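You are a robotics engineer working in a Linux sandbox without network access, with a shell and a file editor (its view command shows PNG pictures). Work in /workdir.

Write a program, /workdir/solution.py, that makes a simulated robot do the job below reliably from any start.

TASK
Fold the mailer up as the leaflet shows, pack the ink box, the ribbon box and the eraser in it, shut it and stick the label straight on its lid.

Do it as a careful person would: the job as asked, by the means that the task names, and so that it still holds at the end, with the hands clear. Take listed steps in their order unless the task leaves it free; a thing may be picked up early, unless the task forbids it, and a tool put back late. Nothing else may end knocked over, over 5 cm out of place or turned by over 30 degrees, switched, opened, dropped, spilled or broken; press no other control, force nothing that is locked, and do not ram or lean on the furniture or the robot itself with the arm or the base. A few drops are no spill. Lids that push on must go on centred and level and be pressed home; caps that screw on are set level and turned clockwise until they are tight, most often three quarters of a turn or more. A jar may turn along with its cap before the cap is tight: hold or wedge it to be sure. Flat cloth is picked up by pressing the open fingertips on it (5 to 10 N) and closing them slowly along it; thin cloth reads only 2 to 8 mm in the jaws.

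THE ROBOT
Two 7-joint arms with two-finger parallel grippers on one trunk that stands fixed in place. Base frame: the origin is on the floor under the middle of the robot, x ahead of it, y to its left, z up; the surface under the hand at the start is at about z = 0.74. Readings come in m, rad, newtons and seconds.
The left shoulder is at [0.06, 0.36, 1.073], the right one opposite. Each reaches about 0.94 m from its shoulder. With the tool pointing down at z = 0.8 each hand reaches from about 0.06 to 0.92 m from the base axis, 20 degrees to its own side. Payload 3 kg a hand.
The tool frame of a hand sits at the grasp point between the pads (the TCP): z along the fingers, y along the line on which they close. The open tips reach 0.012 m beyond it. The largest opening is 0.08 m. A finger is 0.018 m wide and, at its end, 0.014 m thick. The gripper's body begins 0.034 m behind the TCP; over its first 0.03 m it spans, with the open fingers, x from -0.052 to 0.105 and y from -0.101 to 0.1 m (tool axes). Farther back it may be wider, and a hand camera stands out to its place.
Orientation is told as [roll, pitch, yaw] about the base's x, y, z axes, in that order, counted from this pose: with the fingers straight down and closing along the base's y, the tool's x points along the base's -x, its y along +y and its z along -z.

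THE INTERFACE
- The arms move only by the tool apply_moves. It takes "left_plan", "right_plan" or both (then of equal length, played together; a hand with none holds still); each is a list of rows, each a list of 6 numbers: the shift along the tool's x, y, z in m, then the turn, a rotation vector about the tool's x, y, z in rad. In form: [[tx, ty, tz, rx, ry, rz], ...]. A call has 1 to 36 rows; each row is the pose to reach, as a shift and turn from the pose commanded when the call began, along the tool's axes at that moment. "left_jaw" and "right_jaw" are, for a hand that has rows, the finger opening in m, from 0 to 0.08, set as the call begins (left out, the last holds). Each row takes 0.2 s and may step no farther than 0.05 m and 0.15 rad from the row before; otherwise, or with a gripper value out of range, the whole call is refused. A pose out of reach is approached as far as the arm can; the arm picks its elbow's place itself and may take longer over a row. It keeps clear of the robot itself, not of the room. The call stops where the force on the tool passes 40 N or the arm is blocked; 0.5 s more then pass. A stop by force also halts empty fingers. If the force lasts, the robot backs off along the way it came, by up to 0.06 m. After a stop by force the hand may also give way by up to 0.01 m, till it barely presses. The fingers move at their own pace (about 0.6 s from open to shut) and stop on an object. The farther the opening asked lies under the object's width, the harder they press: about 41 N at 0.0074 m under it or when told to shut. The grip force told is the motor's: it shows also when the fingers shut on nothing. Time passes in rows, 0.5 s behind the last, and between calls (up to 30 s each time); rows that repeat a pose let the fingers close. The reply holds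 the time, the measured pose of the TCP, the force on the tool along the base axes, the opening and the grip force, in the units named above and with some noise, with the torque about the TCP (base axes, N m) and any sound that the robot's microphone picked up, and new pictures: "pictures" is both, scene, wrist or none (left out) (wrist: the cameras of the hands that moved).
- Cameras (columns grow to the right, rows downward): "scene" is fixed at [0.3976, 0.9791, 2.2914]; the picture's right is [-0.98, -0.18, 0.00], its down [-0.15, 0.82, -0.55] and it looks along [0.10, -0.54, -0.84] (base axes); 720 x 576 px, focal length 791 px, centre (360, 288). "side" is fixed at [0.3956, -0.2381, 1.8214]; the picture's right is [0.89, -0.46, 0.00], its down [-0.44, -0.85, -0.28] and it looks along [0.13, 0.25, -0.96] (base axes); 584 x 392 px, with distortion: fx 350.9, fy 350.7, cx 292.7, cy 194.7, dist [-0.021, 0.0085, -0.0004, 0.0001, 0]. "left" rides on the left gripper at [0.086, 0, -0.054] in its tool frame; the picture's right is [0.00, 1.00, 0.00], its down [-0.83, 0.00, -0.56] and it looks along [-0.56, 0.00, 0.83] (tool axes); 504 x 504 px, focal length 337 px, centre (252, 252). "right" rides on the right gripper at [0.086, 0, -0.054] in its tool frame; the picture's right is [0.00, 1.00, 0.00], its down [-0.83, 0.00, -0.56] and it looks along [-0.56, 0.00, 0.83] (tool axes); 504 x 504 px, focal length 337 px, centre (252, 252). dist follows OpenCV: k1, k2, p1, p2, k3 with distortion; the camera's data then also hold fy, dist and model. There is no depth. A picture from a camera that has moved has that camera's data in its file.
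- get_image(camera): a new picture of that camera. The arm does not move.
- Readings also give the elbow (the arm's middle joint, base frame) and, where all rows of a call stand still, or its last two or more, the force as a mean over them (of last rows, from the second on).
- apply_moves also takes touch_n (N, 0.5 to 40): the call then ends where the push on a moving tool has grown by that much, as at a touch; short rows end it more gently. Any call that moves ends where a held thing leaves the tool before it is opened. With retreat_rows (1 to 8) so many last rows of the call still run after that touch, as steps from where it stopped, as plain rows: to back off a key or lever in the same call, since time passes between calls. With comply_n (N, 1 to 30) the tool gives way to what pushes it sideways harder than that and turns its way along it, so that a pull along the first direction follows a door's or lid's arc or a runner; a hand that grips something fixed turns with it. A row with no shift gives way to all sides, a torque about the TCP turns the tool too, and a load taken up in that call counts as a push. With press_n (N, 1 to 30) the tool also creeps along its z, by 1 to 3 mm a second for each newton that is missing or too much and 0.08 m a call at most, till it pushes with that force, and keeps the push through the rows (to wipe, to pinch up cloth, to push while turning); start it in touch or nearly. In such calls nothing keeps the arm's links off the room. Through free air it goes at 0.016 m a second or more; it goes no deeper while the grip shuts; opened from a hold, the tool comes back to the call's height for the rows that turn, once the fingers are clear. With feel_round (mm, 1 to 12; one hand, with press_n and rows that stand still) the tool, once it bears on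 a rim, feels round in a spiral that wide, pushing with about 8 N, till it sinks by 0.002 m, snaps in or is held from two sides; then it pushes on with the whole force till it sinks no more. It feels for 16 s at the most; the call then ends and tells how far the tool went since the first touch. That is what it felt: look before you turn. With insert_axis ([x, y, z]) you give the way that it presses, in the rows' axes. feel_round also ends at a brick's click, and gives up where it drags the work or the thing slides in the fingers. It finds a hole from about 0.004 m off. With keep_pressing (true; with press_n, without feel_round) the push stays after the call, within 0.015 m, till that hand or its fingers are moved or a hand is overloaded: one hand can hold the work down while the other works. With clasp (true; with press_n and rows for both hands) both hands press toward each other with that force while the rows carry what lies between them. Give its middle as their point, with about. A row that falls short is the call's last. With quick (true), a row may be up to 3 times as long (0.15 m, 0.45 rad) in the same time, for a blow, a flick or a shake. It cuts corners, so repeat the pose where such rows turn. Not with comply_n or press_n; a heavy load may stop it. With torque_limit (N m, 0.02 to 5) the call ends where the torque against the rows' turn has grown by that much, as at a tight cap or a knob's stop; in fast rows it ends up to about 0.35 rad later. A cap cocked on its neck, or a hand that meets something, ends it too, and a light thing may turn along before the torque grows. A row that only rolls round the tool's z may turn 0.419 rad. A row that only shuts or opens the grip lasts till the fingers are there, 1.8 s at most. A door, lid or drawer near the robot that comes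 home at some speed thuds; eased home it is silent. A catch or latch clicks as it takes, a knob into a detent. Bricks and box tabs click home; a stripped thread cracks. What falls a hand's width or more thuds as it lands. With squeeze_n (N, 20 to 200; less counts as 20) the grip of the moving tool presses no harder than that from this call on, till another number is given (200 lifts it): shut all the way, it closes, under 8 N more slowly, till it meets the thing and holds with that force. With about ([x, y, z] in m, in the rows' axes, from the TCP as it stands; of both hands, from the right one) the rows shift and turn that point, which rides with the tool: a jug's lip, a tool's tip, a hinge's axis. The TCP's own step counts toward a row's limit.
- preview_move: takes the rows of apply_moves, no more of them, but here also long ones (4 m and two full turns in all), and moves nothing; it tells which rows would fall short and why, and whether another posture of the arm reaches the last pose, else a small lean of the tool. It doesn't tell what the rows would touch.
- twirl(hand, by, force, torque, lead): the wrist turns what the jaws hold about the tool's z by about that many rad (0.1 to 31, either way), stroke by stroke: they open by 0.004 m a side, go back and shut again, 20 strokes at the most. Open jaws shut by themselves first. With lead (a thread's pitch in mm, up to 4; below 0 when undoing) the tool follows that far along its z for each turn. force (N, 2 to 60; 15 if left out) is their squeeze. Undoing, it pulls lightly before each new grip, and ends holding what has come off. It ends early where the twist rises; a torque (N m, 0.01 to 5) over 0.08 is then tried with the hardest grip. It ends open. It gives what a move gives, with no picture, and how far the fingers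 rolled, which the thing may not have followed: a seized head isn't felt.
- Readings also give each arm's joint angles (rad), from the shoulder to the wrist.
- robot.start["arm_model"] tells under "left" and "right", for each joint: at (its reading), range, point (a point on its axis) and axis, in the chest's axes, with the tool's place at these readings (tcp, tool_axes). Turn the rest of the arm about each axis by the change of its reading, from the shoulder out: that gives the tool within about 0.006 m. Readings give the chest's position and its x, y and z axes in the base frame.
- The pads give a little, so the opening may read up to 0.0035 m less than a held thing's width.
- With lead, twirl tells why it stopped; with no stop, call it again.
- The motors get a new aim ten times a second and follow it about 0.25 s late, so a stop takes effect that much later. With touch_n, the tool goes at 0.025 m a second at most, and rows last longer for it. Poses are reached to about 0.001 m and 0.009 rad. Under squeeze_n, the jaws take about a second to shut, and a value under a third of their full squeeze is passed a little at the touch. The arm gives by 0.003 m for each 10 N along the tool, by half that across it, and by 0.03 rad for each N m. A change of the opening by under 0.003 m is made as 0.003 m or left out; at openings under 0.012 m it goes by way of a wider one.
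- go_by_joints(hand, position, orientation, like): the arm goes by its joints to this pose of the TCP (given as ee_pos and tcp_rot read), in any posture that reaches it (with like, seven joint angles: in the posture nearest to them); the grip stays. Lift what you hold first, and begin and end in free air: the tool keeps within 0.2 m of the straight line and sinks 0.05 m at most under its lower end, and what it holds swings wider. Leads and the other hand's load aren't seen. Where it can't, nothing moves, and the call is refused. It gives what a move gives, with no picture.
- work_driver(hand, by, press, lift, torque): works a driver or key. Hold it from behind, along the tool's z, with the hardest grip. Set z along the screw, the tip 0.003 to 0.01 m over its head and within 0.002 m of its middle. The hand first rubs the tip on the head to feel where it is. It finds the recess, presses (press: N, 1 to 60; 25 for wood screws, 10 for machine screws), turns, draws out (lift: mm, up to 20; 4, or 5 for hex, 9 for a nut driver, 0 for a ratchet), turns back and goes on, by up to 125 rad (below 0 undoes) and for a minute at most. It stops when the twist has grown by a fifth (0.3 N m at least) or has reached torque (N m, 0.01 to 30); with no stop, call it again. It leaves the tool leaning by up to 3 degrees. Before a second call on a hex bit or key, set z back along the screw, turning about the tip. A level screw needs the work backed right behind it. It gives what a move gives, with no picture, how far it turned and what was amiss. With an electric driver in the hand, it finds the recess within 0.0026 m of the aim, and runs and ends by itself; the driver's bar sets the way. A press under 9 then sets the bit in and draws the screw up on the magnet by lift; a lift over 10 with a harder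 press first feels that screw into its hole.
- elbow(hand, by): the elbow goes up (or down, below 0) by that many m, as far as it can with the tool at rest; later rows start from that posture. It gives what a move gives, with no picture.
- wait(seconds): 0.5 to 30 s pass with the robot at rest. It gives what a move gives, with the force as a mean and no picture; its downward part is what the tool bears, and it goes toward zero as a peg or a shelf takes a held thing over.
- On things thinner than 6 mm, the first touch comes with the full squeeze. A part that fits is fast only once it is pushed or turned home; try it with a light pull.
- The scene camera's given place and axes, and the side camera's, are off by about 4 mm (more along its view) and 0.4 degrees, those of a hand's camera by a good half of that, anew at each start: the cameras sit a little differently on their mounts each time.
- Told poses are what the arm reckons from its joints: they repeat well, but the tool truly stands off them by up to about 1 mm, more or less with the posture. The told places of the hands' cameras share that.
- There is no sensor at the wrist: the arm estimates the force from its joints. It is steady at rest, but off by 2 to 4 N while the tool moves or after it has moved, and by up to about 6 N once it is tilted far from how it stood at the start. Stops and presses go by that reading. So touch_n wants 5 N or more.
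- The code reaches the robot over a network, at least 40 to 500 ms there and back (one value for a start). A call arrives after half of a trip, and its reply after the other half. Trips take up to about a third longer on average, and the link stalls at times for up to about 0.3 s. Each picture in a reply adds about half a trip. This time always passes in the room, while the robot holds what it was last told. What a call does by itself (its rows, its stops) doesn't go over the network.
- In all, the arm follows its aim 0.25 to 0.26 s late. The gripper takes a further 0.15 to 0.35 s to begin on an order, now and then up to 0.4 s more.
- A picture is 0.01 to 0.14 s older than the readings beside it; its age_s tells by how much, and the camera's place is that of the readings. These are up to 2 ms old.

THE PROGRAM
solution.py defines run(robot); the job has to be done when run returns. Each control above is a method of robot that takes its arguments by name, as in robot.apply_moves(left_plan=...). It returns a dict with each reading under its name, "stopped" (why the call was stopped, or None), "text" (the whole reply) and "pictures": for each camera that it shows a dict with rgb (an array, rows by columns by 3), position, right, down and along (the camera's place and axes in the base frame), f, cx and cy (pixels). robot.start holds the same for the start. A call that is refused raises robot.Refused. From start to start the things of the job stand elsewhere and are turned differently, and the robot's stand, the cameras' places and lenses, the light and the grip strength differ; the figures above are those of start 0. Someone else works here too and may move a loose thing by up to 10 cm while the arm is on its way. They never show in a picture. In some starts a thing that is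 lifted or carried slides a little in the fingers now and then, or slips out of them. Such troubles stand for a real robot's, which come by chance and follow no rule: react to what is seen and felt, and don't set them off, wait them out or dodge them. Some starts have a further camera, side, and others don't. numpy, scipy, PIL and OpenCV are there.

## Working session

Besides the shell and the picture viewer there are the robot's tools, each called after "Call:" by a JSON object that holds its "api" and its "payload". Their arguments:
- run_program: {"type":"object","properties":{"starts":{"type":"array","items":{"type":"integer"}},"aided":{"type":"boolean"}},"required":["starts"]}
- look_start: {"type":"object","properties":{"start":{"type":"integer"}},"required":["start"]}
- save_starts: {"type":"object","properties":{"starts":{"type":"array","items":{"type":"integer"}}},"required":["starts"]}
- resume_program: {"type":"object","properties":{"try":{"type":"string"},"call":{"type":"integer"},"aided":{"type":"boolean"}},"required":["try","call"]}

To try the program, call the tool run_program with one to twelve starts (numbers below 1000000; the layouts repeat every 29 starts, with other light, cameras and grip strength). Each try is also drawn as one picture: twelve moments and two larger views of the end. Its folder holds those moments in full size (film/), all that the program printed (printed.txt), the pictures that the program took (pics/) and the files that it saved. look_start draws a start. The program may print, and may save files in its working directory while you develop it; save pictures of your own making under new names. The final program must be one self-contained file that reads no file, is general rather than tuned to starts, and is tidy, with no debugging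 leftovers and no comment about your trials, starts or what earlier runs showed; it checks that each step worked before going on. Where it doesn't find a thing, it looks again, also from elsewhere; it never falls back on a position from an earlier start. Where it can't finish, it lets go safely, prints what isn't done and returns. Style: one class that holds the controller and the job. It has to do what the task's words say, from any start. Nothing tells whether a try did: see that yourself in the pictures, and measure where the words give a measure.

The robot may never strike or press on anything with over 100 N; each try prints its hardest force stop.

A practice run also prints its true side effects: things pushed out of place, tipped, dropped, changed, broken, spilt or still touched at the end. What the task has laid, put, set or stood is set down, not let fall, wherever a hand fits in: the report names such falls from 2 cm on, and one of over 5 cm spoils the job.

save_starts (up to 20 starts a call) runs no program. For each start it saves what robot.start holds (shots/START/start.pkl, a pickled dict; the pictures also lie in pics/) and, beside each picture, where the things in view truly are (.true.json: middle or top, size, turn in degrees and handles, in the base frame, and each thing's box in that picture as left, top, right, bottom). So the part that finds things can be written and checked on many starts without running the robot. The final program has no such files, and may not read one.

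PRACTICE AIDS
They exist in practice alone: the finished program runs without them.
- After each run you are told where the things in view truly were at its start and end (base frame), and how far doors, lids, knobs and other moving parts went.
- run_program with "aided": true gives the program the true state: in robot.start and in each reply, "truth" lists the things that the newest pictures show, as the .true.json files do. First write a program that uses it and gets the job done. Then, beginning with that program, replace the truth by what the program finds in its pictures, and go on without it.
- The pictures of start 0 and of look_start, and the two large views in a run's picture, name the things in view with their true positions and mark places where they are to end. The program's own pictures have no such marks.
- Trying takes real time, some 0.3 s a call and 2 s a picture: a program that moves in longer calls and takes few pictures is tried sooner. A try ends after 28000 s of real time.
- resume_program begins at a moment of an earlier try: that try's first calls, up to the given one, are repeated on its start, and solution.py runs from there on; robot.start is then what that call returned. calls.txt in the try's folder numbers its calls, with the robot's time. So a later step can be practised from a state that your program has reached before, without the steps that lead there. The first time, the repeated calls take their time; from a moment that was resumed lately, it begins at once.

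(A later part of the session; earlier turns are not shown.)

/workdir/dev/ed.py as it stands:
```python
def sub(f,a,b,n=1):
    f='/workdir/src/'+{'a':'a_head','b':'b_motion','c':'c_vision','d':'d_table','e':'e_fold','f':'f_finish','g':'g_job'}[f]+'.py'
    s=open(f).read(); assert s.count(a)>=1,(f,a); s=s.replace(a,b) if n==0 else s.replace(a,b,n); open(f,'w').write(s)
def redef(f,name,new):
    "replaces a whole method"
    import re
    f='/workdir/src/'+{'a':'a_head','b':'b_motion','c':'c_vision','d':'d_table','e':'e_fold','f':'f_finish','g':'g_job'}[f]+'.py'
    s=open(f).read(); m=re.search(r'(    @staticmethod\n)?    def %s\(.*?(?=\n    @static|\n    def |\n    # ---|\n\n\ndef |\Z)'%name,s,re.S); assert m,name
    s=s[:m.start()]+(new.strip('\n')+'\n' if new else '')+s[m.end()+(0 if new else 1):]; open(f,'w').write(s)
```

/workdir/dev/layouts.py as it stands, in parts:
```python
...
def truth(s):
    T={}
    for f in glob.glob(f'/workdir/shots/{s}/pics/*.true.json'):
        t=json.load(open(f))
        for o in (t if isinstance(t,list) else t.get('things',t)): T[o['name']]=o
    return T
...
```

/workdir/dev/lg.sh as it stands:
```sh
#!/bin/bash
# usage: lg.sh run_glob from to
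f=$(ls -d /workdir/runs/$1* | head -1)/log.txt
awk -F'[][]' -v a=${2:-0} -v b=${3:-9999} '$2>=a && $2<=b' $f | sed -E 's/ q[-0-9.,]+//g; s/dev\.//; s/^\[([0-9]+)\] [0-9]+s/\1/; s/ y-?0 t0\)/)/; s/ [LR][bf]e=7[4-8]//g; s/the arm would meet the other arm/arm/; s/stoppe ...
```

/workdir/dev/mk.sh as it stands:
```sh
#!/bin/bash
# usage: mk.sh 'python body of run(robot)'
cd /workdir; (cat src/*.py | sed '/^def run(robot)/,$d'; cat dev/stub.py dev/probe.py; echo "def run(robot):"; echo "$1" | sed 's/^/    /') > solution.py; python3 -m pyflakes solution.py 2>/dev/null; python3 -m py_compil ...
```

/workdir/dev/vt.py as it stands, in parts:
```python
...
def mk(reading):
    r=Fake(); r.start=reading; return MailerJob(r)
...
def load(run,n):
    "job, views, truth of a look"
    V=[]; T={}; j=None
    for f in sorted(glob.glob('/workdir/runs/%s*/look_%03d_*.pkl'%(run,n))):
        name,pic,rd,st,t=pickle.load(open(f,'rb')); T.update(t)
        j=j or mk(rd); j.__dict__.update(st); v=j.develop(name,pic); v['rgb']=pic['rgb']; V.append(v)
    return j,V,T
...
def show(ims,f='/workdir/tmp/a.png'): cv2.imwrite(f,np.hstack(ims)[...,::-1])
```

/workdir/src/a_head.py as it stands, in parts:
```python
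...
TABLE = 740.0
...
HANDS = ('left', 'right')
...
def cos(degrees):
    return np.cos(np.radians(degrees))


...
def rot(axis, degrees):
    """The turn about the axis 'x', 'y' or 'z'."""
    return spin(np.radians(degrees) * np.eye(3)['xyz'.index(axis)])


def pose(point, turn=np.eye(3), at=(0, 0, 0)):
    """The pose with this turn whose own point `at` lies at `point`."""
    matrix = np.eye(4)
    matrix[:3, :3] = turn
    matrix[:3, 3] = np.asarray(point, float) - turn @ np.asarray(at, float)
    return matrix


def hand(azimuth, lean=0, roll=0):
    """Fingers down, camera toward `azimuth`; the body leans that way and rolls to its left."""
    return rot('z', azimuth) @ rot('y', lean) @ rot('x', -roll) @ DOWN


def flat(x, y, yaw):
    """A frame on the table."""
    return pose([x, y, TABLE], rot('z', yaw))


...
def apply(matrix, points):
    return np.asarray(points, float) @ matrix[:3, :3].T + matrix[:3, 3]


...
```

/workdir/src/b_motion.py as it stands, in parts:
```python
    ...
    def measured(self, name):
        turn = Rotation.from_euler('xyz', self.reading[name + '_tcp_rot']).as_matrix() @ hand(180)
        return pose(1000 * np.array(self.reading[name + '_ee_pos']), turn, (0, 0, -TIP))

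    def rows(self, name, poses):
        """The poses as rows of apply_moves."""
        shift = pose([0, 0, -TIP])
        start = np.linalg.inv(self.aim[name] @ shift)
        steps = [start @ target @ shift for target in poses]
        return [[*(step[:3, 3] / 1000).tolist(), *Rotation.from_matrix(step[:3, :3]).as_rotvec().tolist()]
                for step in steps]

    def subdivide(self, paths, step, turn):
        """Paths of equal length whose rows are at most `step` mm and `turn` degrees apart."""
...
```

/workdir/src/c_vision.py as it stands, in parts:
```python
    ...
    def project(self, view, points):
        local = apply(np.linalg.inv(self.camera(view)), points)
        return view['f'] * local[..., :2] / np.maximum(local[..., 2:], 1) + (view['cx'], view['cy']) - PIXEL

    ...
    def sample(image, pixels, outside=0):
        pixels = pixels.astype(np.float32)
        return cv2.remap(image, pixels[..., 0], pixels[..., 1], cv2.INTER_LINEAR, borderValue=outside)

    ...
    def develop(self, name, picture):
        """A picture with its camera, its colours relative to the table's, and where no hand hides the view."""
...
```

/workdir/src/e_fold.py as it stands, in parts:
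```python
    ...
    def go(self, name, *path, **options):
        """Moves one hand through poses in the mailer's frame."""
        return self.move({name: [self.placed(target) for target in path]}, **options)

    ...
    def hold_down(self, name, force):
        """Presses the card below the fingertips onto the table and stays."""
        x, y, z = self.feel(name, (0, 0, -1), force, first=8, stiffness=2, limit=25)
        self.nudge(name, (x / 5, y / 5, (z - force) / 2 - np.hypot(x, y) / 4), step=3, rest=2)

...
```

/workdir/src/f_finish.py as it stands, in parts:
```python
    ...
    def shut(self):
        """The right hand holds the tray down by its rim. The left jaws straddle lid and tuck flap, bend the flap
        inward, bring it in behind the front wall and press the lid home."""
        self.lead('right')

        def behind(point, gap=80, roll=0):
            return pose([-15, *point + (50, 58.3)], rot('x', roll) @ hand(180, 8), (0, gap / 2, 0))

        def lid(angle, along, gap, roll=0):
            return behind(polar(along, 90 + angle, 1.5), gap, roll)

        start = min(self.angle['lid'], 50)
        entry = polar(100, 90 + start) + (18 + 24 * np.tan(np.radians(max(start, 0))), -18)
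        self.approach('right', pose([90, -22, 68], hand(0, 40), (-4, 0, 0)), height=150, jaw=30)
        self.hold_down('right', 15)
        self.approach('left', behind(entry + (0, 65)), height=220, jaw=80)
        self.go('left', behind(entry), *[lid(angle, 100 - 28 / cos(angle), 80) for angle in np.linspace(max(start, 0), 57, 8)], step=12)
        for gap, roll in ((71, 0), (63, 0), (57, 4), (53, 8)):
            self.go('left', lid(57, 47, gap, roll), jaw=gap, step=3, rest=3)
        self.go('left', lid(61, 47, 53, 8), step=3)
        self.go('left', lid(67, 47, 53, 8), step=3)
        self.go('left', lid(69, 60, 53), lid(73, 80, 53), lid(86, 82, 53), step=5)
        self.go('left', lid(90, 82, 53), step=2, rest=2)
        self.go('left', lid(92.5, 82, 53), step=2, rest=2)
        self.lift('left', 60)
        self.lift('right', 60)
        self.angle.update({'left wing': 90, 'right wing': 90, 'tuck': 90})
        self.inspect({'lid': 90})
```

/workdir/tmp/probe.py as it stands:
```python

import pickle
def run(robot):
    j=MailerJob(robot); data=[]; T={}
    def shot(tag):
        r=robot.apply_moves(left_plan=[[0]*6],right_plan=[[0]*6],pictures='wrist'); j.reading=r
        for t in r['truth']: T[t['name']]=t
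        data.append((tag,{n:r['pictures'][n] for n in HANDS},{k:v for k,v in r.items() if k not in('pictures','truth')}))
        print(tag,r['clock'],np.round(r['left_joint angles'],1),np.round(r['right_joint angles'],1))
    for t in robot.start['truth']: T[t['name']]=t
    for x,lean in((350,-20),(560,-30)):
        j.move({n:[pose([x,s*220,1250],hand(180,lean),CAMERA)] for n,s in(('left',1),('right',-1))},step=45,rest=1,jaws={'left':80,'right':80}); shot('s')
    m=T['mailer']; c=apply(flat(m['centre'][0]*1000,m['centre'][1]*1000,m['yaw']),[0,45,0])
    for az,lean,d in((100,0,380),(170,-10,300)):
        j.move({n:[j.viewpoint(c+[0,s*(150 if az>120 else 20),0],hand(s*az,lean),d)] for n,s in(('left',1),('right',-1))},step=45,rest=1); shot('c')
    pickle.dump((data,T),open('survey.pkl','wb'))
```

Call:
{"api": "resume_program", "payload": {"try": "090_start16", "call": 532, "aided": true}}

```text
start 16: the program ran to its end; ended at 922 s after 95 calls; force stops 1, the hardest at 40 N; side effects: mo box lid is still touched; mo box flap is still touched; mo box right side is still touched; picture: runs/091_start16/film.png
truly, at the start (base frame, m): mailer middle [0.454, -0.014, 0.741], turned -85.0 degrees; ink box middle [0.584, 0.256, 0.749], turned -146.0 degrees; mailer inside top [0.458, -0.014, 0.743], turned -85.0 degrees; ribbon box middle [0.611, 0.391, 0.748], turned 67.0 degrees; eraser middle [0.57, -0.343, 0.748], turned -16.0 degrees; label middle [0.652, -0.262, 0.799], turned -79.0 degrees; label feeder middle [0.689, -0.254, 0.775], turned -79.0 degrees; mailer right lid wing middle [0.621, -0.103, 0.741], turned to 0.0 degrees (shut 90.0, open 0.0); mailer right back ear middle [0.542, -0.12, 0.741], turned to 0.0 degrees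 (shut 90.0, open 0.0); mailer right inner wall middle [0.469, -0.198, 0.741], turned to -0.0 degrees (shut 90.0, open 0.0); mailer left lid wing middle [0.604, 0.101, 0.741], turned to 0.0 degrees (shut 90.0, open 0.0); mailer right wall top middle [0.467, -0.168, 0.741], turned to -0.0 degrees (shut 90.0, open 0.0); leaflet middle [0.882, -0.057, 0.873], turned -95.0 degrees; mailer left back ear middle [0.523, 0.104, 0.741], turned to 0.0 degrees (shut 90.0, open 0.0); mailer right outer wall middle [0.464, -0.136, 0.741], turned to -0.0 degrees (shut 90.0, open 0.0); mailer left inner wall middle [0.439, 0.17, 0.741], turned to -0.0 degrees (shut 90.0, open 0.0)
truly, at the end (base frame, m): mailer middle [0.477, 0.079, 0.741], turned -82.0 degrees; ink box middle [0.47, 0.121, 0.752], turned -172.0 degrees; mailer inside top [0.48, 0.08, 0.743], turned -82.0 degrees; ribbon box middle [0.482, 0.036, 0.751], turned -172.0 degrees; eraser middle [0.475, 0.079, 0.751], turned 8.0 degrees; label middle [0.652, -0.262, 0.799], turned -79.0 degrees; mailer right wall top middle [0.489, -0.01, 0.799], turned to 87.3 degrees (shut 90.0, open 0.0); mailer right lid wing middle [0.484, -0.002, 0.801], turned to 90.7 degrees (shut 90.0, open 0.0); mailer lid middle [0.482, 0.08, 0.82], turned to 63.3 degrees (shut 90.0, open 0.0); mailer tuck flap middle [0.434, 0.073, 0.816], turned to 107.0 degrees (shut 90.0, open 0.0); mailer right outer wall middle [0.49, -0.013, 0.77], turned to 89.5 degrees (shut 90.0, open 0.0); mailer right front ear middle [0.461, -0.014, 0.769], turned to 89.4 degrees (shut 90.0, open 0.0); mailer right inner wall middle [0.489, -0.006, 0.771], turned to 92.0 degrees (shut 90.0, open 0.0); mailer left lid wing middle [0.462, 0.155, 0.802], turned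 to 103.2 degrees (shut 90.0, open 0.0); mailer front wall middle [0.426, 0.072, 0.77], turned to 90.1 degrees (shut 90.0, open 0.0); mailer left wall top middle [0.464, 0.169, 0.799], turned to 87.8 degrees (shut 90.0, open 0.0)
truly, parts that move: mailer right lid wing turns from 90 (shut) to 0 (open) degrees: 0 at the start, -0.4 to 172 on the way, 90.7 at the end; mailer right back ear turns from 90 (shut) to 0 (open) degrees: 0 at the start, 0 to 89.4 on the way, 89.4 at the end; mailer right inner wall turns from 90 (shut) to 0 (open) degrees: -0 at the start, -0 to 92 on the way, 92 at the end; mailer left lid wing turns from 90 (shut) to 0 (open) degrees: 0 at the start, 0 to 172 on the way, 103.2 at the end; mailer right wall top turns from 90 (shut) to 0 (open) degrees: -0 at the start, -0 to 87.9 on the way, 87.3 at the end; mailer left back ear turns from 90 (shut) to 0 (open) degrees: 0 at the start, 0 to 89.4 on the way, 89.4 at the end; mailer right outer wall turns from 90 (shut) to 0 (open) degrees: -0 at the start, -0 to 90.4 on the way, 89.5 at the end; mailer left inner wall turns from 90 (shut) to 0 (open) degrees: -0 at the start, -0 to 90.9 on the way, 90.9 at the end
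[532] 805s angle.update(front=91.5,back=90)  M(-0,-2,1 y-0 t0) Lbe=89 Li=90 Lo=90 Lr=89 lid=-27 Rbe=89 Rr=88 tuck=-1
[535] 808s inspect 0.90 lid=-28 tuck=-1 |  M(-0,-2,1 y-0 t0) Lbe=89 Li=90 Lo=90 Lr=89 lid=-27 Rbe=89 Rr=88 tuck=-1
[535] 808s inspect(None,["lid","tuck"])  M(-0,-2,1 y-0 t0) Lbe=89 Li=90 Lo=90 Lr=89 lid=-27 Rbe=89 Rr=88 tuck=-1
[605] 894s inspect 0.88 lid=-8 Lw=100 Rw=95 tuck=84 |  M(-0,-3,1 y-0 t0) Li=91 Lo=90 Lr=88 Lw=104 lid=-11 Ri=92 Ro=90 Rr=88 Rw=91 tuck=84
[605] 894s fold_lid_flaps()  M(-0,-3,1 y-0 t0) Li=91 Lo=90 Lr=88 Lw=104 lid=-11 Ri=92 Ro=90 Rr=88 Rw=91 tuck=84
FAILED shut() stopped in row 5 (right hand): the force on the tool passed its limit at 40 N (the readings are from after the stop); the commanded pose is now the measured one
[627] 922s fail  M(-4,-13,1 y4 t0) front=90 Lr=88 Lw=103 lid=63 Rfe=89 Ri=92 Ro=90 Rr=87 Rw=91 tuck=107 STOP stopped in row 5 (right hand): the force on the tool passed its limit at 40 N (the readings are from after the
```

```bash
cd /workdir; dev/lg.sh 091 608 627 220 | sed -E 's/ (back|front|[LR](be|fe|i|o|r))=-?[0-9]+//g' | cut -c1-140 | grep -v watch; tail -3 runs/091_start16/calls.txt | cut -c1-600
```

```text
608 travel.straighten R(131.3,-23.9,150.2) F(0,2,1) o30.4 M(-0,-3,1) Lw=104 lid=-11 Rw=91 tuck=84
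610 approach.travel R(92.1,-23.0,65.2) F(1,1,-0) o30.4 M(-0,-3,1) Lw=104 lid=-11 Rw=91 tuck=84
611 feel.nudge R(92.2,-23.1,61.1) F(3,-1,12) o30.4 M(-0,-3,1) Lw=104 lid=-11 Rw=91 tuck=84
612 hold_down.nudge R(92.8,-22.9,60.5) F(3,-1,15) o30.4 M(-0,-3,1) Lw=104 lid=-11 Rw=91 tuck=84
614 approach.travel L(-183.4,52.8,220.0) F(1,-1,1) o80.0 M(-0,-3,1) Lw=104 lid=-11 Rw=91 tuck=84
616 approach.travel L(-14.5,40.5,204.0) F(1,-0,1) o80.0 M(-0,-3,1) Lw=104 lid=-11 Rw=91 tuck=84
618 shut L(-15.4,-30.3,88.0) F(-1,-0,6) o80.0 M(-0,-3,1) Lw=103 lid=53 Rw=91 tuck=83
619 shut L(-15.0,-24.8,86.0) F(1,-1,4) o71.4 M(-1,-5,1 y1 t0) Lw=103 lid=53 Rw=91 tuck=90
620 shut L(-15.0,-20.7,85.8) F(-1,-2,2) o63.6 M(-1,-6,1 y1 t0) Lw=103 lid=52 Rw=91 tuck=103
621 shut L(-15.4,-18.0,84.2) F(-1,-3,4) o56.2 M(-2,-8,1 y2 t0) Lw=103 lid=52 Rw=91 tuck=116
622 shut L(-15.3,-15.2,82.5) F(-2,-4,4) o53.8 M(-2,-5,1 y1 t0) Lw=103 lid=55 Rw=91 tuck=116
623 shut L(-15.2,-15.5,81.7) F(-2,-4,8) o53.8 M(-2,-5,1 y1 t0) Lw=103 lid=55 Rw=91 tuck=116
624 shut L(-15.3,-18.2,80.6) F(-1,-3,6) o49.5 M(-2,-4,1 y1 t0) Lw=103 lid=59 Rw=91 tuck=116 STOP row 3 (left hand): the held thing left the 
625 shut L(-15.0,-18.7,74.4) F(1,-2,8) o53.4 M(-2,-4,1) Lw=103 lid=65 Rw=91 tuck=116
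627 shut L(-15.6,-32.4,80.9) F(1,-1,3) o53.0 M(-4,-13,1 y4 t0) Lw=103 lid=63 Rw=91 tuck=107 STOP row 5 (right hand):  at 40 N (the readings 
625 920.8 s apply_moves
626 920.8 s preview_move
627 922.4 s apply_moves
```

```bash
cd /workdir/dev; python3 - <<'E'
from ed import *
redef('b','move','''
    def move(self, paths, step=30, turn=7, rest=1, jaw=None, patient=True, **options):
        """Takes the hands through their poses. Returns whether a touch that was asked for ended it.
        Card that slips under a finger gives a jolt that stops both arms; after one such stop they go on."""
        paths = {name: path + [paths[name][-1]] * (rest + (not path)) for name, path in self.subdivide(paths, step, turn).items()}
        orders = {}
        for name in paths:
            if jaw not in (None, self.jaw.get(name)):
                self.jaw[name], orders[name + '_jaw'] = jaw, jaw / 1000
        while any(paths.values()):
            plans = {name: self.rows(name, path[:22]) for name, path in paths.items()}
            count = len(next(iter(plans.values())))
            self.reading = self.robot.apply_moves(**{name + '_plan': rows for name, rows in plans.items()},
                                                  **orders, **options)
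            orders, stop = {}, self.reading['stopped']
            if not stop and 'out of reach' not in self.reading['text']:
                self.aim.update({name: path[count - 1] for name, path in paths.items()})
                paths = {name: path[count:] for name, path in paths.items()}
                continue
            before, self.aim = self.aim, {name: self.measured(name) for name in HANDS}
            if not stop:
                raise RuntimeError('a pose is out of reach')
            if 'as was asked' in stop:
                return True
            if 'left the tool' not in stop:
                if not patient or max(np.linalg.norm(self.reading[name + '_wrist_force']) for name in HANDS) > 25:
                    raise RuntimeError(stop)
                patient = False
            for name in before.keys() - paths.keys():
                if np.linalg.norm((before[name] - self.aim[name])[:3, 3]) > 2:
                    self.move({name: [before[name]]}, step=3, patient=False)
            row = re.search(r'row (\\d+)', stop)
            count = max(int(row.group(1)) - 2, 0) if row else count - 1
            return self.move({name: path[count:] for name, path in paths.items()}, step, turn, 2, None, patient, **options)
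        return False
''')
sub('f',"pose([90, -22, 68], hand(0, 40), (-4, 0, 0)), height=150, jaw=30)\n        self.hold_down('right', 15)","pose([90, -5, 68], hand(0, 40), (-4, 0, 0)), height=150, jaw=56)\n        self.hold_down('right', 19)")
sub('f',"pose([-15, *point","pose([0, *point")
sub('f','''((71, 0), (63, 0), (57, 4), (53, 8)):
            self.go('left', lid(57, 47, gap, roll), jaw=gap, step=3, rest=3)
        self.go('left', lid(61, 47, 53, 8), step=3)
        self.go('left', lid(67, 47, 53, 8), step=3)
        self.go('left', lid(69, 60, 53), lid(73, 80, 53), lid(86, 82, 53), step=5)
        self.go('left', lid(90, 82, 53), step=2, rest=2)
        self.go('left', lid(92.5, 82, 53), step=2, rest=2)
''','''((71, 0), (63, 2), (56, 6)):
            self.go('left', lid(59, 49, gap, roll), jaw=gap, step=3, rest=3)
        self.go('left', lid(64, 49, 56, 7), step=3)
        self.go('left', lid(70, 49, 56, 7), step=3)
        self.go('left', lid(76, 49, 56, 0), step=3)
        self.go('left', lid(82, 49, 56, -6), step=3)
        self.go('left', lid(88, 49, 56, -8), step=2, rest=2)
        self.go('left', lid(92, 49, 56, -8), step=2, rest=2)
        self.go('left', lid(95, 49, 56, -8), step=2, rest=2)
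''')
sub('f',"np.linspace(max(start, 0), 57, 8)","np.linspace(max(start, 0), 59, 8)")
sub('f',"100 - 28 / cos(angle)","100 - 26 / cos(angle)")
E
./mk.sh 'dev(robot,["shut()"],check=True,resume=("091_start16",605))'
```

```text
(no output)
```

Call:
{"api": "resume_program", "payload": {"try": "091_start16", "call": 605, "aided": true}}

```text
start 16: the program ran to its end; ended at 944 s after 39 calls; force stops 0; side effects: none; picture: runs/092_start16/film.png
truly, at the start (base frame, m): mailer middle [0.454, -0.014, 0.741], turned -85.0 degrees; ink box middle [0.584, 0.256, 0.749], turned -146.0 degrees; mailer inside top [0.458, -0.014, 0.743], turned -85.0 degrees; ribbon box middle [0.611, 0.391, 0.748], turned 67.0 degrees; eraser middle [0.57, -0.343, 0.748], turned -16.0 degrees; label middle [0.652, -0.262, 0.799], turned -79.0 degrees; label feeder middle [0.689, -0.254, 0.775], turned -79.0 degrees; mailer right lid wing middle [0.621, -0.103, 0.741], turned to 0.0 degrees (shut 90.0, open 0.0); mailer right back ear middle [0.542, -0.12, 0.741], turned to 0.0 degrees (shut 90.0, open 0.0); mailer right inner wall middle [0.469, -0.198, 0.741], turned to -0.0 degrees (shut 90.0, open 0.0); mailer left lid wing middle [0.604, 0.101, 0.741], turned to 0.0 degrees (shut 90.0, open 0.0); mailer right wall top middle [0.467, -0.168, 0.741], turned to -0.0 degrees (shut 90.0, open 0.0); leaflet middle [0.882, -0.057, 0.873], turned -95.0 degrees; mailer left back ear middle [0.523, 0.104, 0.741], turned to 0.0 degrees (shut 90.0, open 0.0); mailer right outer wall middle [0.464, -0.136, 0.741], turned to -0.0 degrees (shut 90.0, open 0.0); mailer left inner wall middle [0.439, 0.17, 0.741], turned to -0.0 degrees (shut 90.0, open 0.0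)
truly, at the end (base frame, m): mailer middle [0.482, 0.079, 0.741], turned -84.0 degrees; ink box middle [0.478, 0.121, 0.752], turned -174.0 degrees; mailer inside top [0.486, 0.079, 0.743], turned -84.0 degrees; ribbon box middle [0.485, 0.035, 0.751], turned -175.0 degrees; eraser middle [0.481, 0.078, 0.751], turned 5.0 degrees; label middle [0.652, -0.262, 0.799], turned -79.0 degrees; mailer left wall top middle [0.474, 0.169, 0.799], turned to 87.5 degrees (shut 90.0, open 0.0); mailer right wall top middle [0.491, -0.011, 0.799], turned to 87.3 degrees (shut 90.0, open 0.0); mailer left lid wing middle [0.476, 0.156, 0.777], turned to 103.3 degrees (shut 90.0, open 0.0); mailer right lid wing middle [0.492, -0.002, 0.776], turned to 90.7 degrees (shut 90.0, open 0.0); mailer left outer wall middle [0.473, 0.172, 0.77], turned to 89.5 degrees (shut 90.0, open 0.0); mailer right outer wall middle [0.491, -0.014, 0.77], turned to 89.5 degrees (shut 90.0, open 0.0); mailer left inner wall middle [0.474, 0.165, 0.771], turned to 91.8 degrees (shut 90.0, open 0.0); mailer right inner wall middle [0.491, -0.007, 0.771], turned to 92.0 degrees (shut 90.0, open 0.0); mailer lid middle [0.483, 0.079, 0.797], turned to 91.4 degrees (shut 90.0, open 0.0); mailer back wall middle [0.533, 0.084, 0.77], turned to 90.6 degrees (shut 90.0, open 0.0)
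truly, parts that move: mailer right lid wing turns from 90 (shut) to 0 (open) degrees: 0 at the start, -0.4 to 172 on the way, 90.7 at the end; mailer right back ear turns from 90 (shut) to 0 (open) degrees: 0 at the start, 0 to 89.4 on the way, 89.4 at the end; mailer right inner wall turns from 90 (shut) to 0 (open) degrees: -0 at the start, -0 to 92 on the way, 92 at the end; mailer left lid wing turns from 90 (shut) to 0 (open) degrees: 0 at the start, 0 to 172 on the way, 103.3 at the end; mailer right wall top turns from 90 (shut) to 0 (open) degrees: -0 at the start, -0 to 87.9 on the way, 87.3 at the end; mailer left back ear turns from 90 (shut) to 0 (open) degrees: 0 at the start, 0 to 89.4 on the way, 89.4 at the end; mailer right outer wall turns from 90 (shut) to 0 (open) degrees: -0 at the start, -0 to 90.4 on the way, 89.5 at the end; mailer left inner wall turns from 90 (shut) to 0 (open) degrees: -0 at the start, -0 to 91.8 on the way, 91.8 at the end
[644] 943s inspect 0.89 lid=84 |  M(-0,-2,1 y0 t0) back=91 Li=92 Lo=90 Lr=88 Lw=103 lid=91 Ri=92 Ro=90 Rr=87 Rw=91
[644] 943s shut()  M(-0,-2,1 y0 t0) back=91 Li=92 Lo=90 Lr=88 Lw=103 lid=91 Ri=92 Ro=90 Rr=87 Rw=91
```

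```bash
cd /workdir; dev/lg.sh 092 608 700 220 | sed -E 's/ (back|front|[LR](be|fe|i|o|r))=-?[0-9]+//g' | cut -c1-140 | grep -v watch
```

```text
608 travel.straighten R(132.8,-7.5,149.9) F(1,1,2) o55.8 M(-0,-3,1) Lw=104 lid=-11 Rw=91 tuck=84
610 approach.travel R(92.3,-5.3,65.4) F(0,1,1) o55.8 M(-0,-3,1) Lw=104 lid=-11 Rw=91 tuck=84
611 feel.nudge R(92.5,-5.2,60.8) F(2,-1,10) o55.8 M(-0,-3,1) Lw=104 lid=-11 Rw=91 tuck=84
612 feel.nudge R(92.6,-4.6,60.2) F(4,-2,21) o55.8 M(-0,-3,1) Lw=104 lid=-11 Rw=91 tuck=84
613 hold_down.nudge R(93.9,-4.5,59.1) F(3,0,21) o55.8 M(-0,-3,1) Lw=104 lid=-11 Rw=91 tuck=84
615 approach.travel L(-184.4,53.9,220.3) F(2,-1,1) o80.0 M(-0,-3,1) Lw=104 lid=-11 Rw=91 tuck=84
617 approach.travel L(0.5,41.1,204.5) F(0,-0,1) o80.0 M(-0,-3,1) Lw=104 lid=-11 Rw=91 tuck=84
619 shut L(0.1,-32.1,86.3) F(-1,-0,5) o80.0 M(-0,-3,1) Lw=103 lid=56 Rw=91 tuck=83
620 shut L(-0.1,-27.3,85.2) F(-1,-2,3) o71.0 M(-1,-5,1 y1 t0) Lw=103 lid=56 Rw=91 tuck=86
621 shut L(-0.3,-23.7,83.7) F(-0,-1,4) o63.6 M(-1,-6,1 y1 t0) Lw=103 lid=56 Rw=91 tuck=98
622 shut L(-0.9,-19.0,82.2) F(-1,-1,3) o55.0 M(-2,-7,2 y2 t0) Lw=103 lid=54 Rw=91 tuck=116
623 shut L(-0.9,-20.5,79.5) F(-1,2,6) o54.2 M(-2,-7,1 y2 t0) Lw=103 lid=58 Rw=91 tuck=116
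624 shut L(-0.5,-22.8,74.8) F(-2,0,6) o54.2 M(-2,-8,1 y2 t0) Lw=103 lid=64 Rw=91 tuck=114
625 shut L(-0.6,-26.0,73.5) F(-3,-3,7) o57.7 M(-2,-8,1 y2 t0) Lw=103 lid=71 Rw=91 tuck=104
626 shut L(-0.3,-25.9,73.5) F(-4,-4,12) o58.5 M(-2,-8,1 y2 t0) Lw=103 lid=76 Rw=91 tuck=101
627 shut L(-0.7,-26.3,67.3) F(-1,-2,7) o55.8 M(-2,-7,1 y2 t0) Lw=103 lid=87 Rw=91 tuck=92
628 shut L(-0.7,-26.5,64.4) F(-1,-2,8) o55.8 M(-2,-7,1 y2 t0) Lw=103 lid=92 Rw=91 tuck=88
629 shut L(-0.5,-26.3,63.9) F(-3,-2,11) o55.4 M(-2,-7,1 y2 t0) Lw=103 lid=92 Rw=91 tuck=88
630 shut.lift L(-0.7,-26.4,66.4) F(1,-2,1) o56.2 M(-2,-7,1 y2 t0) Lw=103 lid=92 Rw=91 tuck=88
632 lift.settle L(-1.0,-26.7,123.8) F(1,-2,0) o56.2 M(-2,-7,1 y2 t0) lid=91 Rw=91 tuck=88
633 shut.lift R(93.8,-5.2,59.7) F(2,1,0) o55.8 M(-3,-8,1 y2 t0) lid=91 Rw=91 tuck=88
635 lift.settle R(94.5,-5.4,116.3) F(0,2,-2) o55.8 M(-3,-8,1 y2 t0) lid=91 Rw=91 tuck=88
642 travel.straighten R(143.9,40.3,245.8) F(0,1,-2) o79.6 M(-3,-8,1 y2 t0) Lw=103 Rw=91
```

```bash
cd /workdir/dev; python3 - <<'E'
from ed import *
sub('f','''        self.go('left', lid(64, 49, 56, 7), step=3)
        self.go('left', lid(70, 49, 56, 7), step=3)
        self.go('left', lid(76, 49, 56, 0), step=3)
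        self.go('left', lid(82, 49, 56, -6), step=3)
        self.go('left', lid(88, 49, 56, -8), step=2, rest=2)
        self.go('left', lid(92, 49, 56, -8), step=2, rest=2)
        self.go('left', lid(95, 49, 56, -8), step=2, rest=2)
''','''        self.go('left', lid(64, 49, 56, 7), lid(72, 49, 56, 7), step=3)
        self.go('left', lid(74, 50, 66, 4), jaw=66, step=3, rest=3)
        self.go('left', lid(80, 50, 66, -4), lid(86, 50, 66, -7), lid(95, 50, 66, -7), step=2, rest=2)
''')
E
cd ..; ls -d runs/07[89]* runs/08[0-4]* | tr '\n' ' '; ls runs/078_start1* | head -20; ls runs/082_start*/ | head -30
```

```text
runs/078_start10 runs/078_start20 runs/079_start10 runs/079_start2 runs/079_start20 runs/079_start25 runs/080_start0 runs/080_start1 runs/080_start16 runs/081_start0 runs/081_start1 runs/081_start16 runs/082_start1 runs/082_start16 runs/083_start1 runs/084_start1 runs/084_start16 calls.txt
film
film.png
pics
printed.txt
solution.py
survey.pkl
runs/082_start1/:
calls.txt
film
film.png
log.txt
look_003_left.pkl
look_003_right.pkl
look_006_left.pkl
look_006_right.pkl
look_009_left.pkl
look_019_left.pkl
look_019_right.pkl
look_022_left.pkl
look_022_right.pkl
look_025_left.pkl
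look_025_right.pkl
look_033_left.pkl
look_033_right.pkl
look_036_left.pkl
look_036_right.pkl
look_039_left.pkl
look_041_left.pkl
look_045_right.pkl
look_047_right.pkl
look_050_left.pkl
look_050_right.pkl
look_074_left.pkl
look_074_right.pkl
pics
printed.txt
```

```bash
cd /workdir; ls runs/079_start2 runs/080_start0 | head -30 | tr '\n' ' '; cat >> dev/vt.py <<'E'
sys.path.insert(0,'/workdir/dev')
def tlabel(s):
    import layouts
    t=layouts.truth(s)['label']; return pose([*1e3*np.array(t['centre'][:2]),TABLE+59],rot('z',t['yaw']))
def rectify(j,v,F,img=None,w=70,y0=-70,y1=120,k=1.5):
    P=np.stack(np.meshgrid(np.arange(-w,w,1/k),np.arange(y1,y0,-1/k),[0]),-1)[:,:,0]
    return j.sample(v['rgb'] if img is None else img,j.project(v,apply(F,P)))
E
cat dev/layouts.py; cat > tmp/t.py <<'E'
exec(open('/workdir/dev/vt.py').read())
rows=[]
for r,s in(('081_start0',0),('081_start1/',1),('081_start16',16)):
    fs=sorted(glob.glob('/workdir/runs/%s*/look_*_right.pkl'%r.rstrip('/')) if s!=1 else glob.glob('/workdir/runs/081_start1/look_*_right.pkl'))[:2]
    for f in fs:
        name,pic,rd,st,t=pickle.load(open(f,'rb')); j=mk(rd); j.__dict__.update(st); v=j.develop(name,pic); v['rgb']=pic['rgb']
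        rows.append(rectify(j,v,tlabel(s)))
show(rows)
E
python3 tmp/t.py
```

```text
runs/079_start2: calls.txt film film.png log.txt look_002_left.pkl look_002_right.pkl look_004_left.pkl look_004_right.pkl look_007_right.pkl look_017_left.pkl look_017_right.pkl look_019_left.pkl look_019_right.pkl look_021_left.pkl look_021_right.pkl look_031_left.pkl look_031_right.pkl look_033_left.pkl look_033_right.pkl look_036_left.pkl look_045_left.pkl look_045_right.pkl look_047_left.pkl look_047_right.pkl look_050_left.pkl look_059_left.pkl look_059_right.pkl look_061_left.pkl look_061_right.pkl import json,glob,numpy as np,pickle
def truth(s):
    T={}
    for f in glob.glob(f'/workdir/shots/{s}/pics/*.true.json'):
        t=json.load(open(f))
        for o in (t if isinstance(t,list) else t.get('things',t)): T[o['name']]=o
    return T
if __name__=='__main__':
    for s in range(29):
        T=truth(s); f=lambda n:('%.2f %5.2f %4d'%(*T[n]['centre'][:2],T[n]['yaw']) if n in T else '      -        ')
        print('%2d'%s,'M',f('mailer'),'|F',f('label feeder'),'|Lf',f('leaflet'),'|i',f('ink box'),'|r',f('ribbon box'),'|e',f('eraser'),[n for n in T if not n.startswith('mailer') and n not in('label feeder','leaflet','ink box','ribbon box','eraser','label')])
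    print(truth(16)['leaflet'])
```

View /workdir/tmp/a.png

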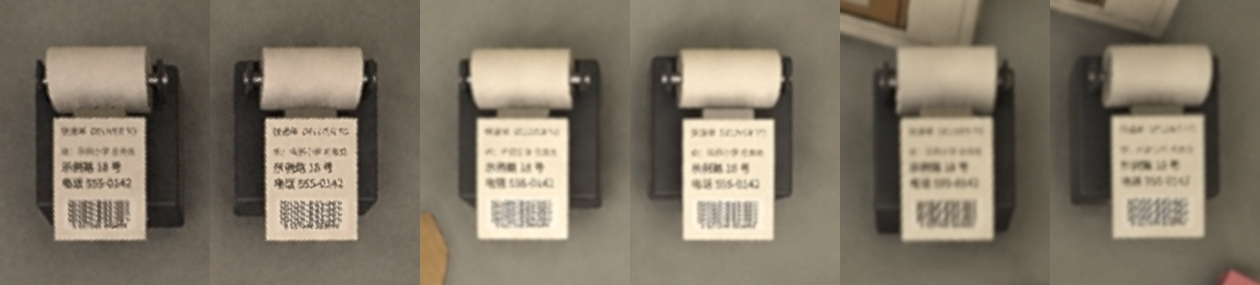

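```bash
cd /workdir/dev; cat > probe.py <<'E'
def reach(j):
    sys.path.insert(0,'/workdir/dev'); import layouts
    R=j.spy().r
    def ok(T):
        t=R.preview_move(right_plan=j.rows('right',[T]))['text']
        if 'short by' not in t: return 'ok '
        return 'alt' if re.search(r'another posture[^.;]* reaches',t) and 'no other' not in t.lower() else '---'
    shown=0
    for s in range(29):
        t=layouts.truth(s).get('label')
        if not t or t['centre'][0]>.56: continue
        F=flat(*1e3*np.array(t['centre'][:2]),t['yaw']); o=''
        for roll in(45,35):
            for lean in(0,-25,25):
                turn=rot('x',roll)@hand(0,lean)
                o+=ok(F@pose([0,-20,58],turn))+'/'+ok(F@pose([0,-55,100],turn))+' '
            o+='| '
        print(s,t['centre'][:2],t['yaw'],o)
    T=flat(375,-300,-90)@pose([0,-20,58],hand(0,0,-45)); print(R.preview_move(right_plan=j.rows('right',[T]))['text'][-500:])
    for x in(350,380,410,440):
        F=flat(x,80,-90); o=''
        for lean in(0,25):
            turn=rot('x',45)@hand(0,lean)
            for p in((-3,115),(-22,71),(-50,90)): o+=ok(F@pose([20,*p],turn))+' '
            o+='| '
        print('box',x,o)
E
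./mk.sh 'dev(robot,[reach])'; python3 - <<'E'
import layouts
print([(s,*layouts.truth(s)['label']['centre'][:2],int(layouts.truth(s)['label']['yaw'])) for s in range(29) if 'label' in layouts.truth(s) and layouts.truth(s)['label']['centre'][0]>.56])
E
```

```text
[(0, 0.637, -0.274, -115), (3, 0.744, -0.151, -110), (8, 0.631, -0.239, -61), (10, 0.693, -0.199, -120), (11, 0.698, -0.284, -116), (15, 0.681, -0.296, -111), (16, 0.652, -0.262, -79), (19, 0.645, -0.428, -75), (25, 0.593, -0.371, -55), (28, 0.573, -0.256, -122)]
```

Call:
{"api": "run_program", "payload": {"starts": [16], "aided": true}}

```text
start 16: the program ran to its end; ended at 19 s after 253 calls; force stops 0; side effects: none; picture: runs/093_start16/film.png
truly, at the start (base frame, m): mailer middle [0.454, -0.014, 0.741], turned -85.0 degrees; ink box middle [0.584, 0.256, 0.749], turned -146.0 degrees; mailer inside top [0.458, -0.014, 0.743], turned -85.0 degrees; ribbon box middle [0.611, 0.391, 0.748], turned 67.0 degrees; eraser middle [0.57, -0.343, 0.748], turned -16.0 degrees; label middle [0.652, -0.262, 0.799], turned -79.0 degrees; label feeder middle [0.689, -0.254, 0.775], turned -79.0 degrees; mailer right lid wing middle [0.621, -0.103, 0.741], turned to 0.0 degrees (shut 90.0, open 0.0); mailer right back ear middle [0.542, -0.12, 0.741], turned to 0.0 degrees (shut 90.0, open 0.0); mailer right inner wall middle [0.469, -0.198, 0.741], turned to -0.0 degrees (shut 90.0, open 0.0); mailer left lid wing middle [0.604, 0.101, 0.741], turned to 0.0 degrees (shut 90.0, open 0.0); mailer right wall top middle [0.467, -0.168, 0.741], turned to -0.0 degrees (shut 90.0, open 0.0); leaflet middle [0.882, -0.057, 0.873], turned -95.0 degrees; mailer left back ear middle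 [0.523, 0.104, 0.741], turned to 0.0 degrees (shut 90.0, open 0.0); mailer right outer wall middle [0.464, -0.136, 0.741], turned to -0.0 degrees (shut 90.0, open 0.0); mailer left inner wall middle [0.439, 0.17, 0.741], turned to -0.0 degrees (shut 90.0, open 0.0)
truly, at the end (base frame, m): mailer middle [0.454, -0.014, 0.741], turned -85.0 degrees; ink box middle [0.584, 0.256, 0.749], turned -146.0 degrees; mailer inside top [0.458, -0.014, 0.743], turned -85.0 degrees; ribbon box middle [0.611, 0.391, 0.748], turned 67.0 degrees; eraser middle [0.57, -0.343, 0.748], turned -16.0 degrees; label middle [0.652, -0.262, 0.799], turned -79.0 degrees; label feeder middle [0.689, -0.254, 0.775], turned -79.0 degrees; mailer right lid wing middle [0.621, -0.103, 0.741], turned to 0.0 degrees (shut 90.0, open 0.0); mailer right back ear middle [0.542, -0.12, 0.741], turned to 0.0 degrees (shut 90.0, open 0.0); mailer right inner wall middle [0.469, -0.198, 0.741], turned to -0.0 degrees (shut 90.0, open 0.0); mailer left lid wing middle [0.604, 0.101, 0.741], turned to 0.0 degrees (shut 90.0, open 0.0); mailer right wall top middle [0.467, -0.168, 0.741], turned to -0.0 degrees (shut 90.0, open 0.0); leaflet middle [0.882, -0.057, 0.873], turned -95.0 degrees; mailer left back ear middle [0.523, 0.104, 0.741], turned to 0.0 degrees (shut 90.0, open 0.0); mailer right outer wall middle [0.464, -0.136, 0.741], turned to -0.0 degrees (shut 90.0, open 0.0); mailer left inner wall middle [0.439, 0.17, 0.741], turned to -0.0 degrees (shut 90.0, open 0.0)
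truly, parts that move: mailer right lid wing turns from 90 (shut) to 0 (open) degrees: 0 at the start, 0 to 0 on the way, 0 at the end; mailer right back ear turns from 90 (shut) to 0 (open) degrees: 0 at the start, 0 to 0 on the way, 0 at the end; mailer right inner wall turns from 90 (shut) to 0 (open) degrees: -0 at the start, -0 to -0 on the way, -0 at the end; mailer left lid wing turns from 90 (shut) to 0 (open) degrees: 0 at the start, 0 to 0 on the way, 0 at the end; mailer right wall top turns from 90 (shut) to 0 (open) degrees: -0 at the start, -0 to -0 on the way, -0 at the end; mailer left back ear turns from 90 (shut) to 0 (open) degrees: 0 at the start, 0 to 0 on the way, 0 at the end; mailer right outer wall turns from 90 (shut) to 0 (open) degrees: -0 at the start, -0 to -0 on the way, -0 at the end; mailer left inner wall turns from 90 (shut) to 0 (open) degrees: -0 at the start, -0 to -0 on the way, -0 at the end
1 [0.531, -0.258] -121.0 ok /ok  ok /ok  ok /ok  | ok /ok  ok /ok  ok /ok  | 
2 [0.375, -0.295] -88.0 ok /--- ok /alt alt/--- | ok /ok  ok /alt ok /--- | 
4 [0.38, -0.369] -82.0 alt/--- alt/--- ok /alt | ok /--- ok /--- ok /alt | 
5 [0.559, -0.169] -73.0 ok /ok  ok /ok  ok /ok  | ok /ok  ok /ok  ok /ok  | 
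6 [0.484, -0.345] -122.0 ok /ok  ok /ok  ---/ok  | ok /ok  ok /ok  ok /ok  | 
7 [0.449, -0.319] -118.0 ok /ok  ok /ok  ---/ok  | ok /ok  ok /ok  ok /ok  | 
9 [0.545, -0.303] -92.0 ok /ok  ok /ok  ok /ok  | ok /ok  ok /ok  ok /ok  | 
12 [0.5, -0.293] -63.0 ok /ok  ok /ok  ok /ok  | ok /ok  ok /ok  ok /ok  | 
13 [0.553, -0.317] -121.0 ok /ok  ok /ok  ok /ok  | ok /ok  ok /ok  ok /ok  | 
14 [0.549, -0.191] -124.0 ok /ok  ok /ok  ok /ok  | ok /ok  ok /ok  ok /ok  | 
17 [0.53, -0.31] -90.0 ok /ok  ok /ok  ok /ok  | ok /ok  ok /ok  ok /ok  | 
18 [0.535, -0.394] -76.0 ok /ok  ok /ok  ok /ok  | ok /ok  ok /ok  ok /ok  | 
20 [0.51, -0.316] -57.0 ok /ok  ok /ok  ok /ok  | ok /ok  ok /ok  ok /ok  | 
21 [0.481, -0.416] -74.0 ok /ok  ok /ok  ok /ok  | ok /ok  ok /ok  ok /ok  | 
22 [0.377, -0.411] -88.0 alt/--- alt/--- ok /alt | ok /--- ok /--- ok /alt | 
23 [0.545, -0.194] -108.0 ok /ok  ok /ok  ok /ok  | ok /ok  ok /ok  ok /ok  | 
24 [0.518, -0.308] -70.0 ok /ok  ok /ok  ok /ok  | ok /ok  ok /ok  ok /ok  | 
26 [0.522, -0.169] -93.0 ok /ok  ok /ok  ok /ok  | ok /ok  ok /ok  ok /ok  | 
27 [0.487, -0.239] -107.0 ok /ok  ok /ok  ---/ok  | ok /ok  ok /ok  ok /ok  | 
every row is in reach
box 350 ok  ok  ok  | ok  ok  ok  | 
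box 380 ok  ok  ok  | ok  ok  ok  | 
box 410 ok  ok  ok  | ok  ok  ok  | 
box 440 ok  ok  ok  | ok  ok  ok  | 
[0] 0s reach
```

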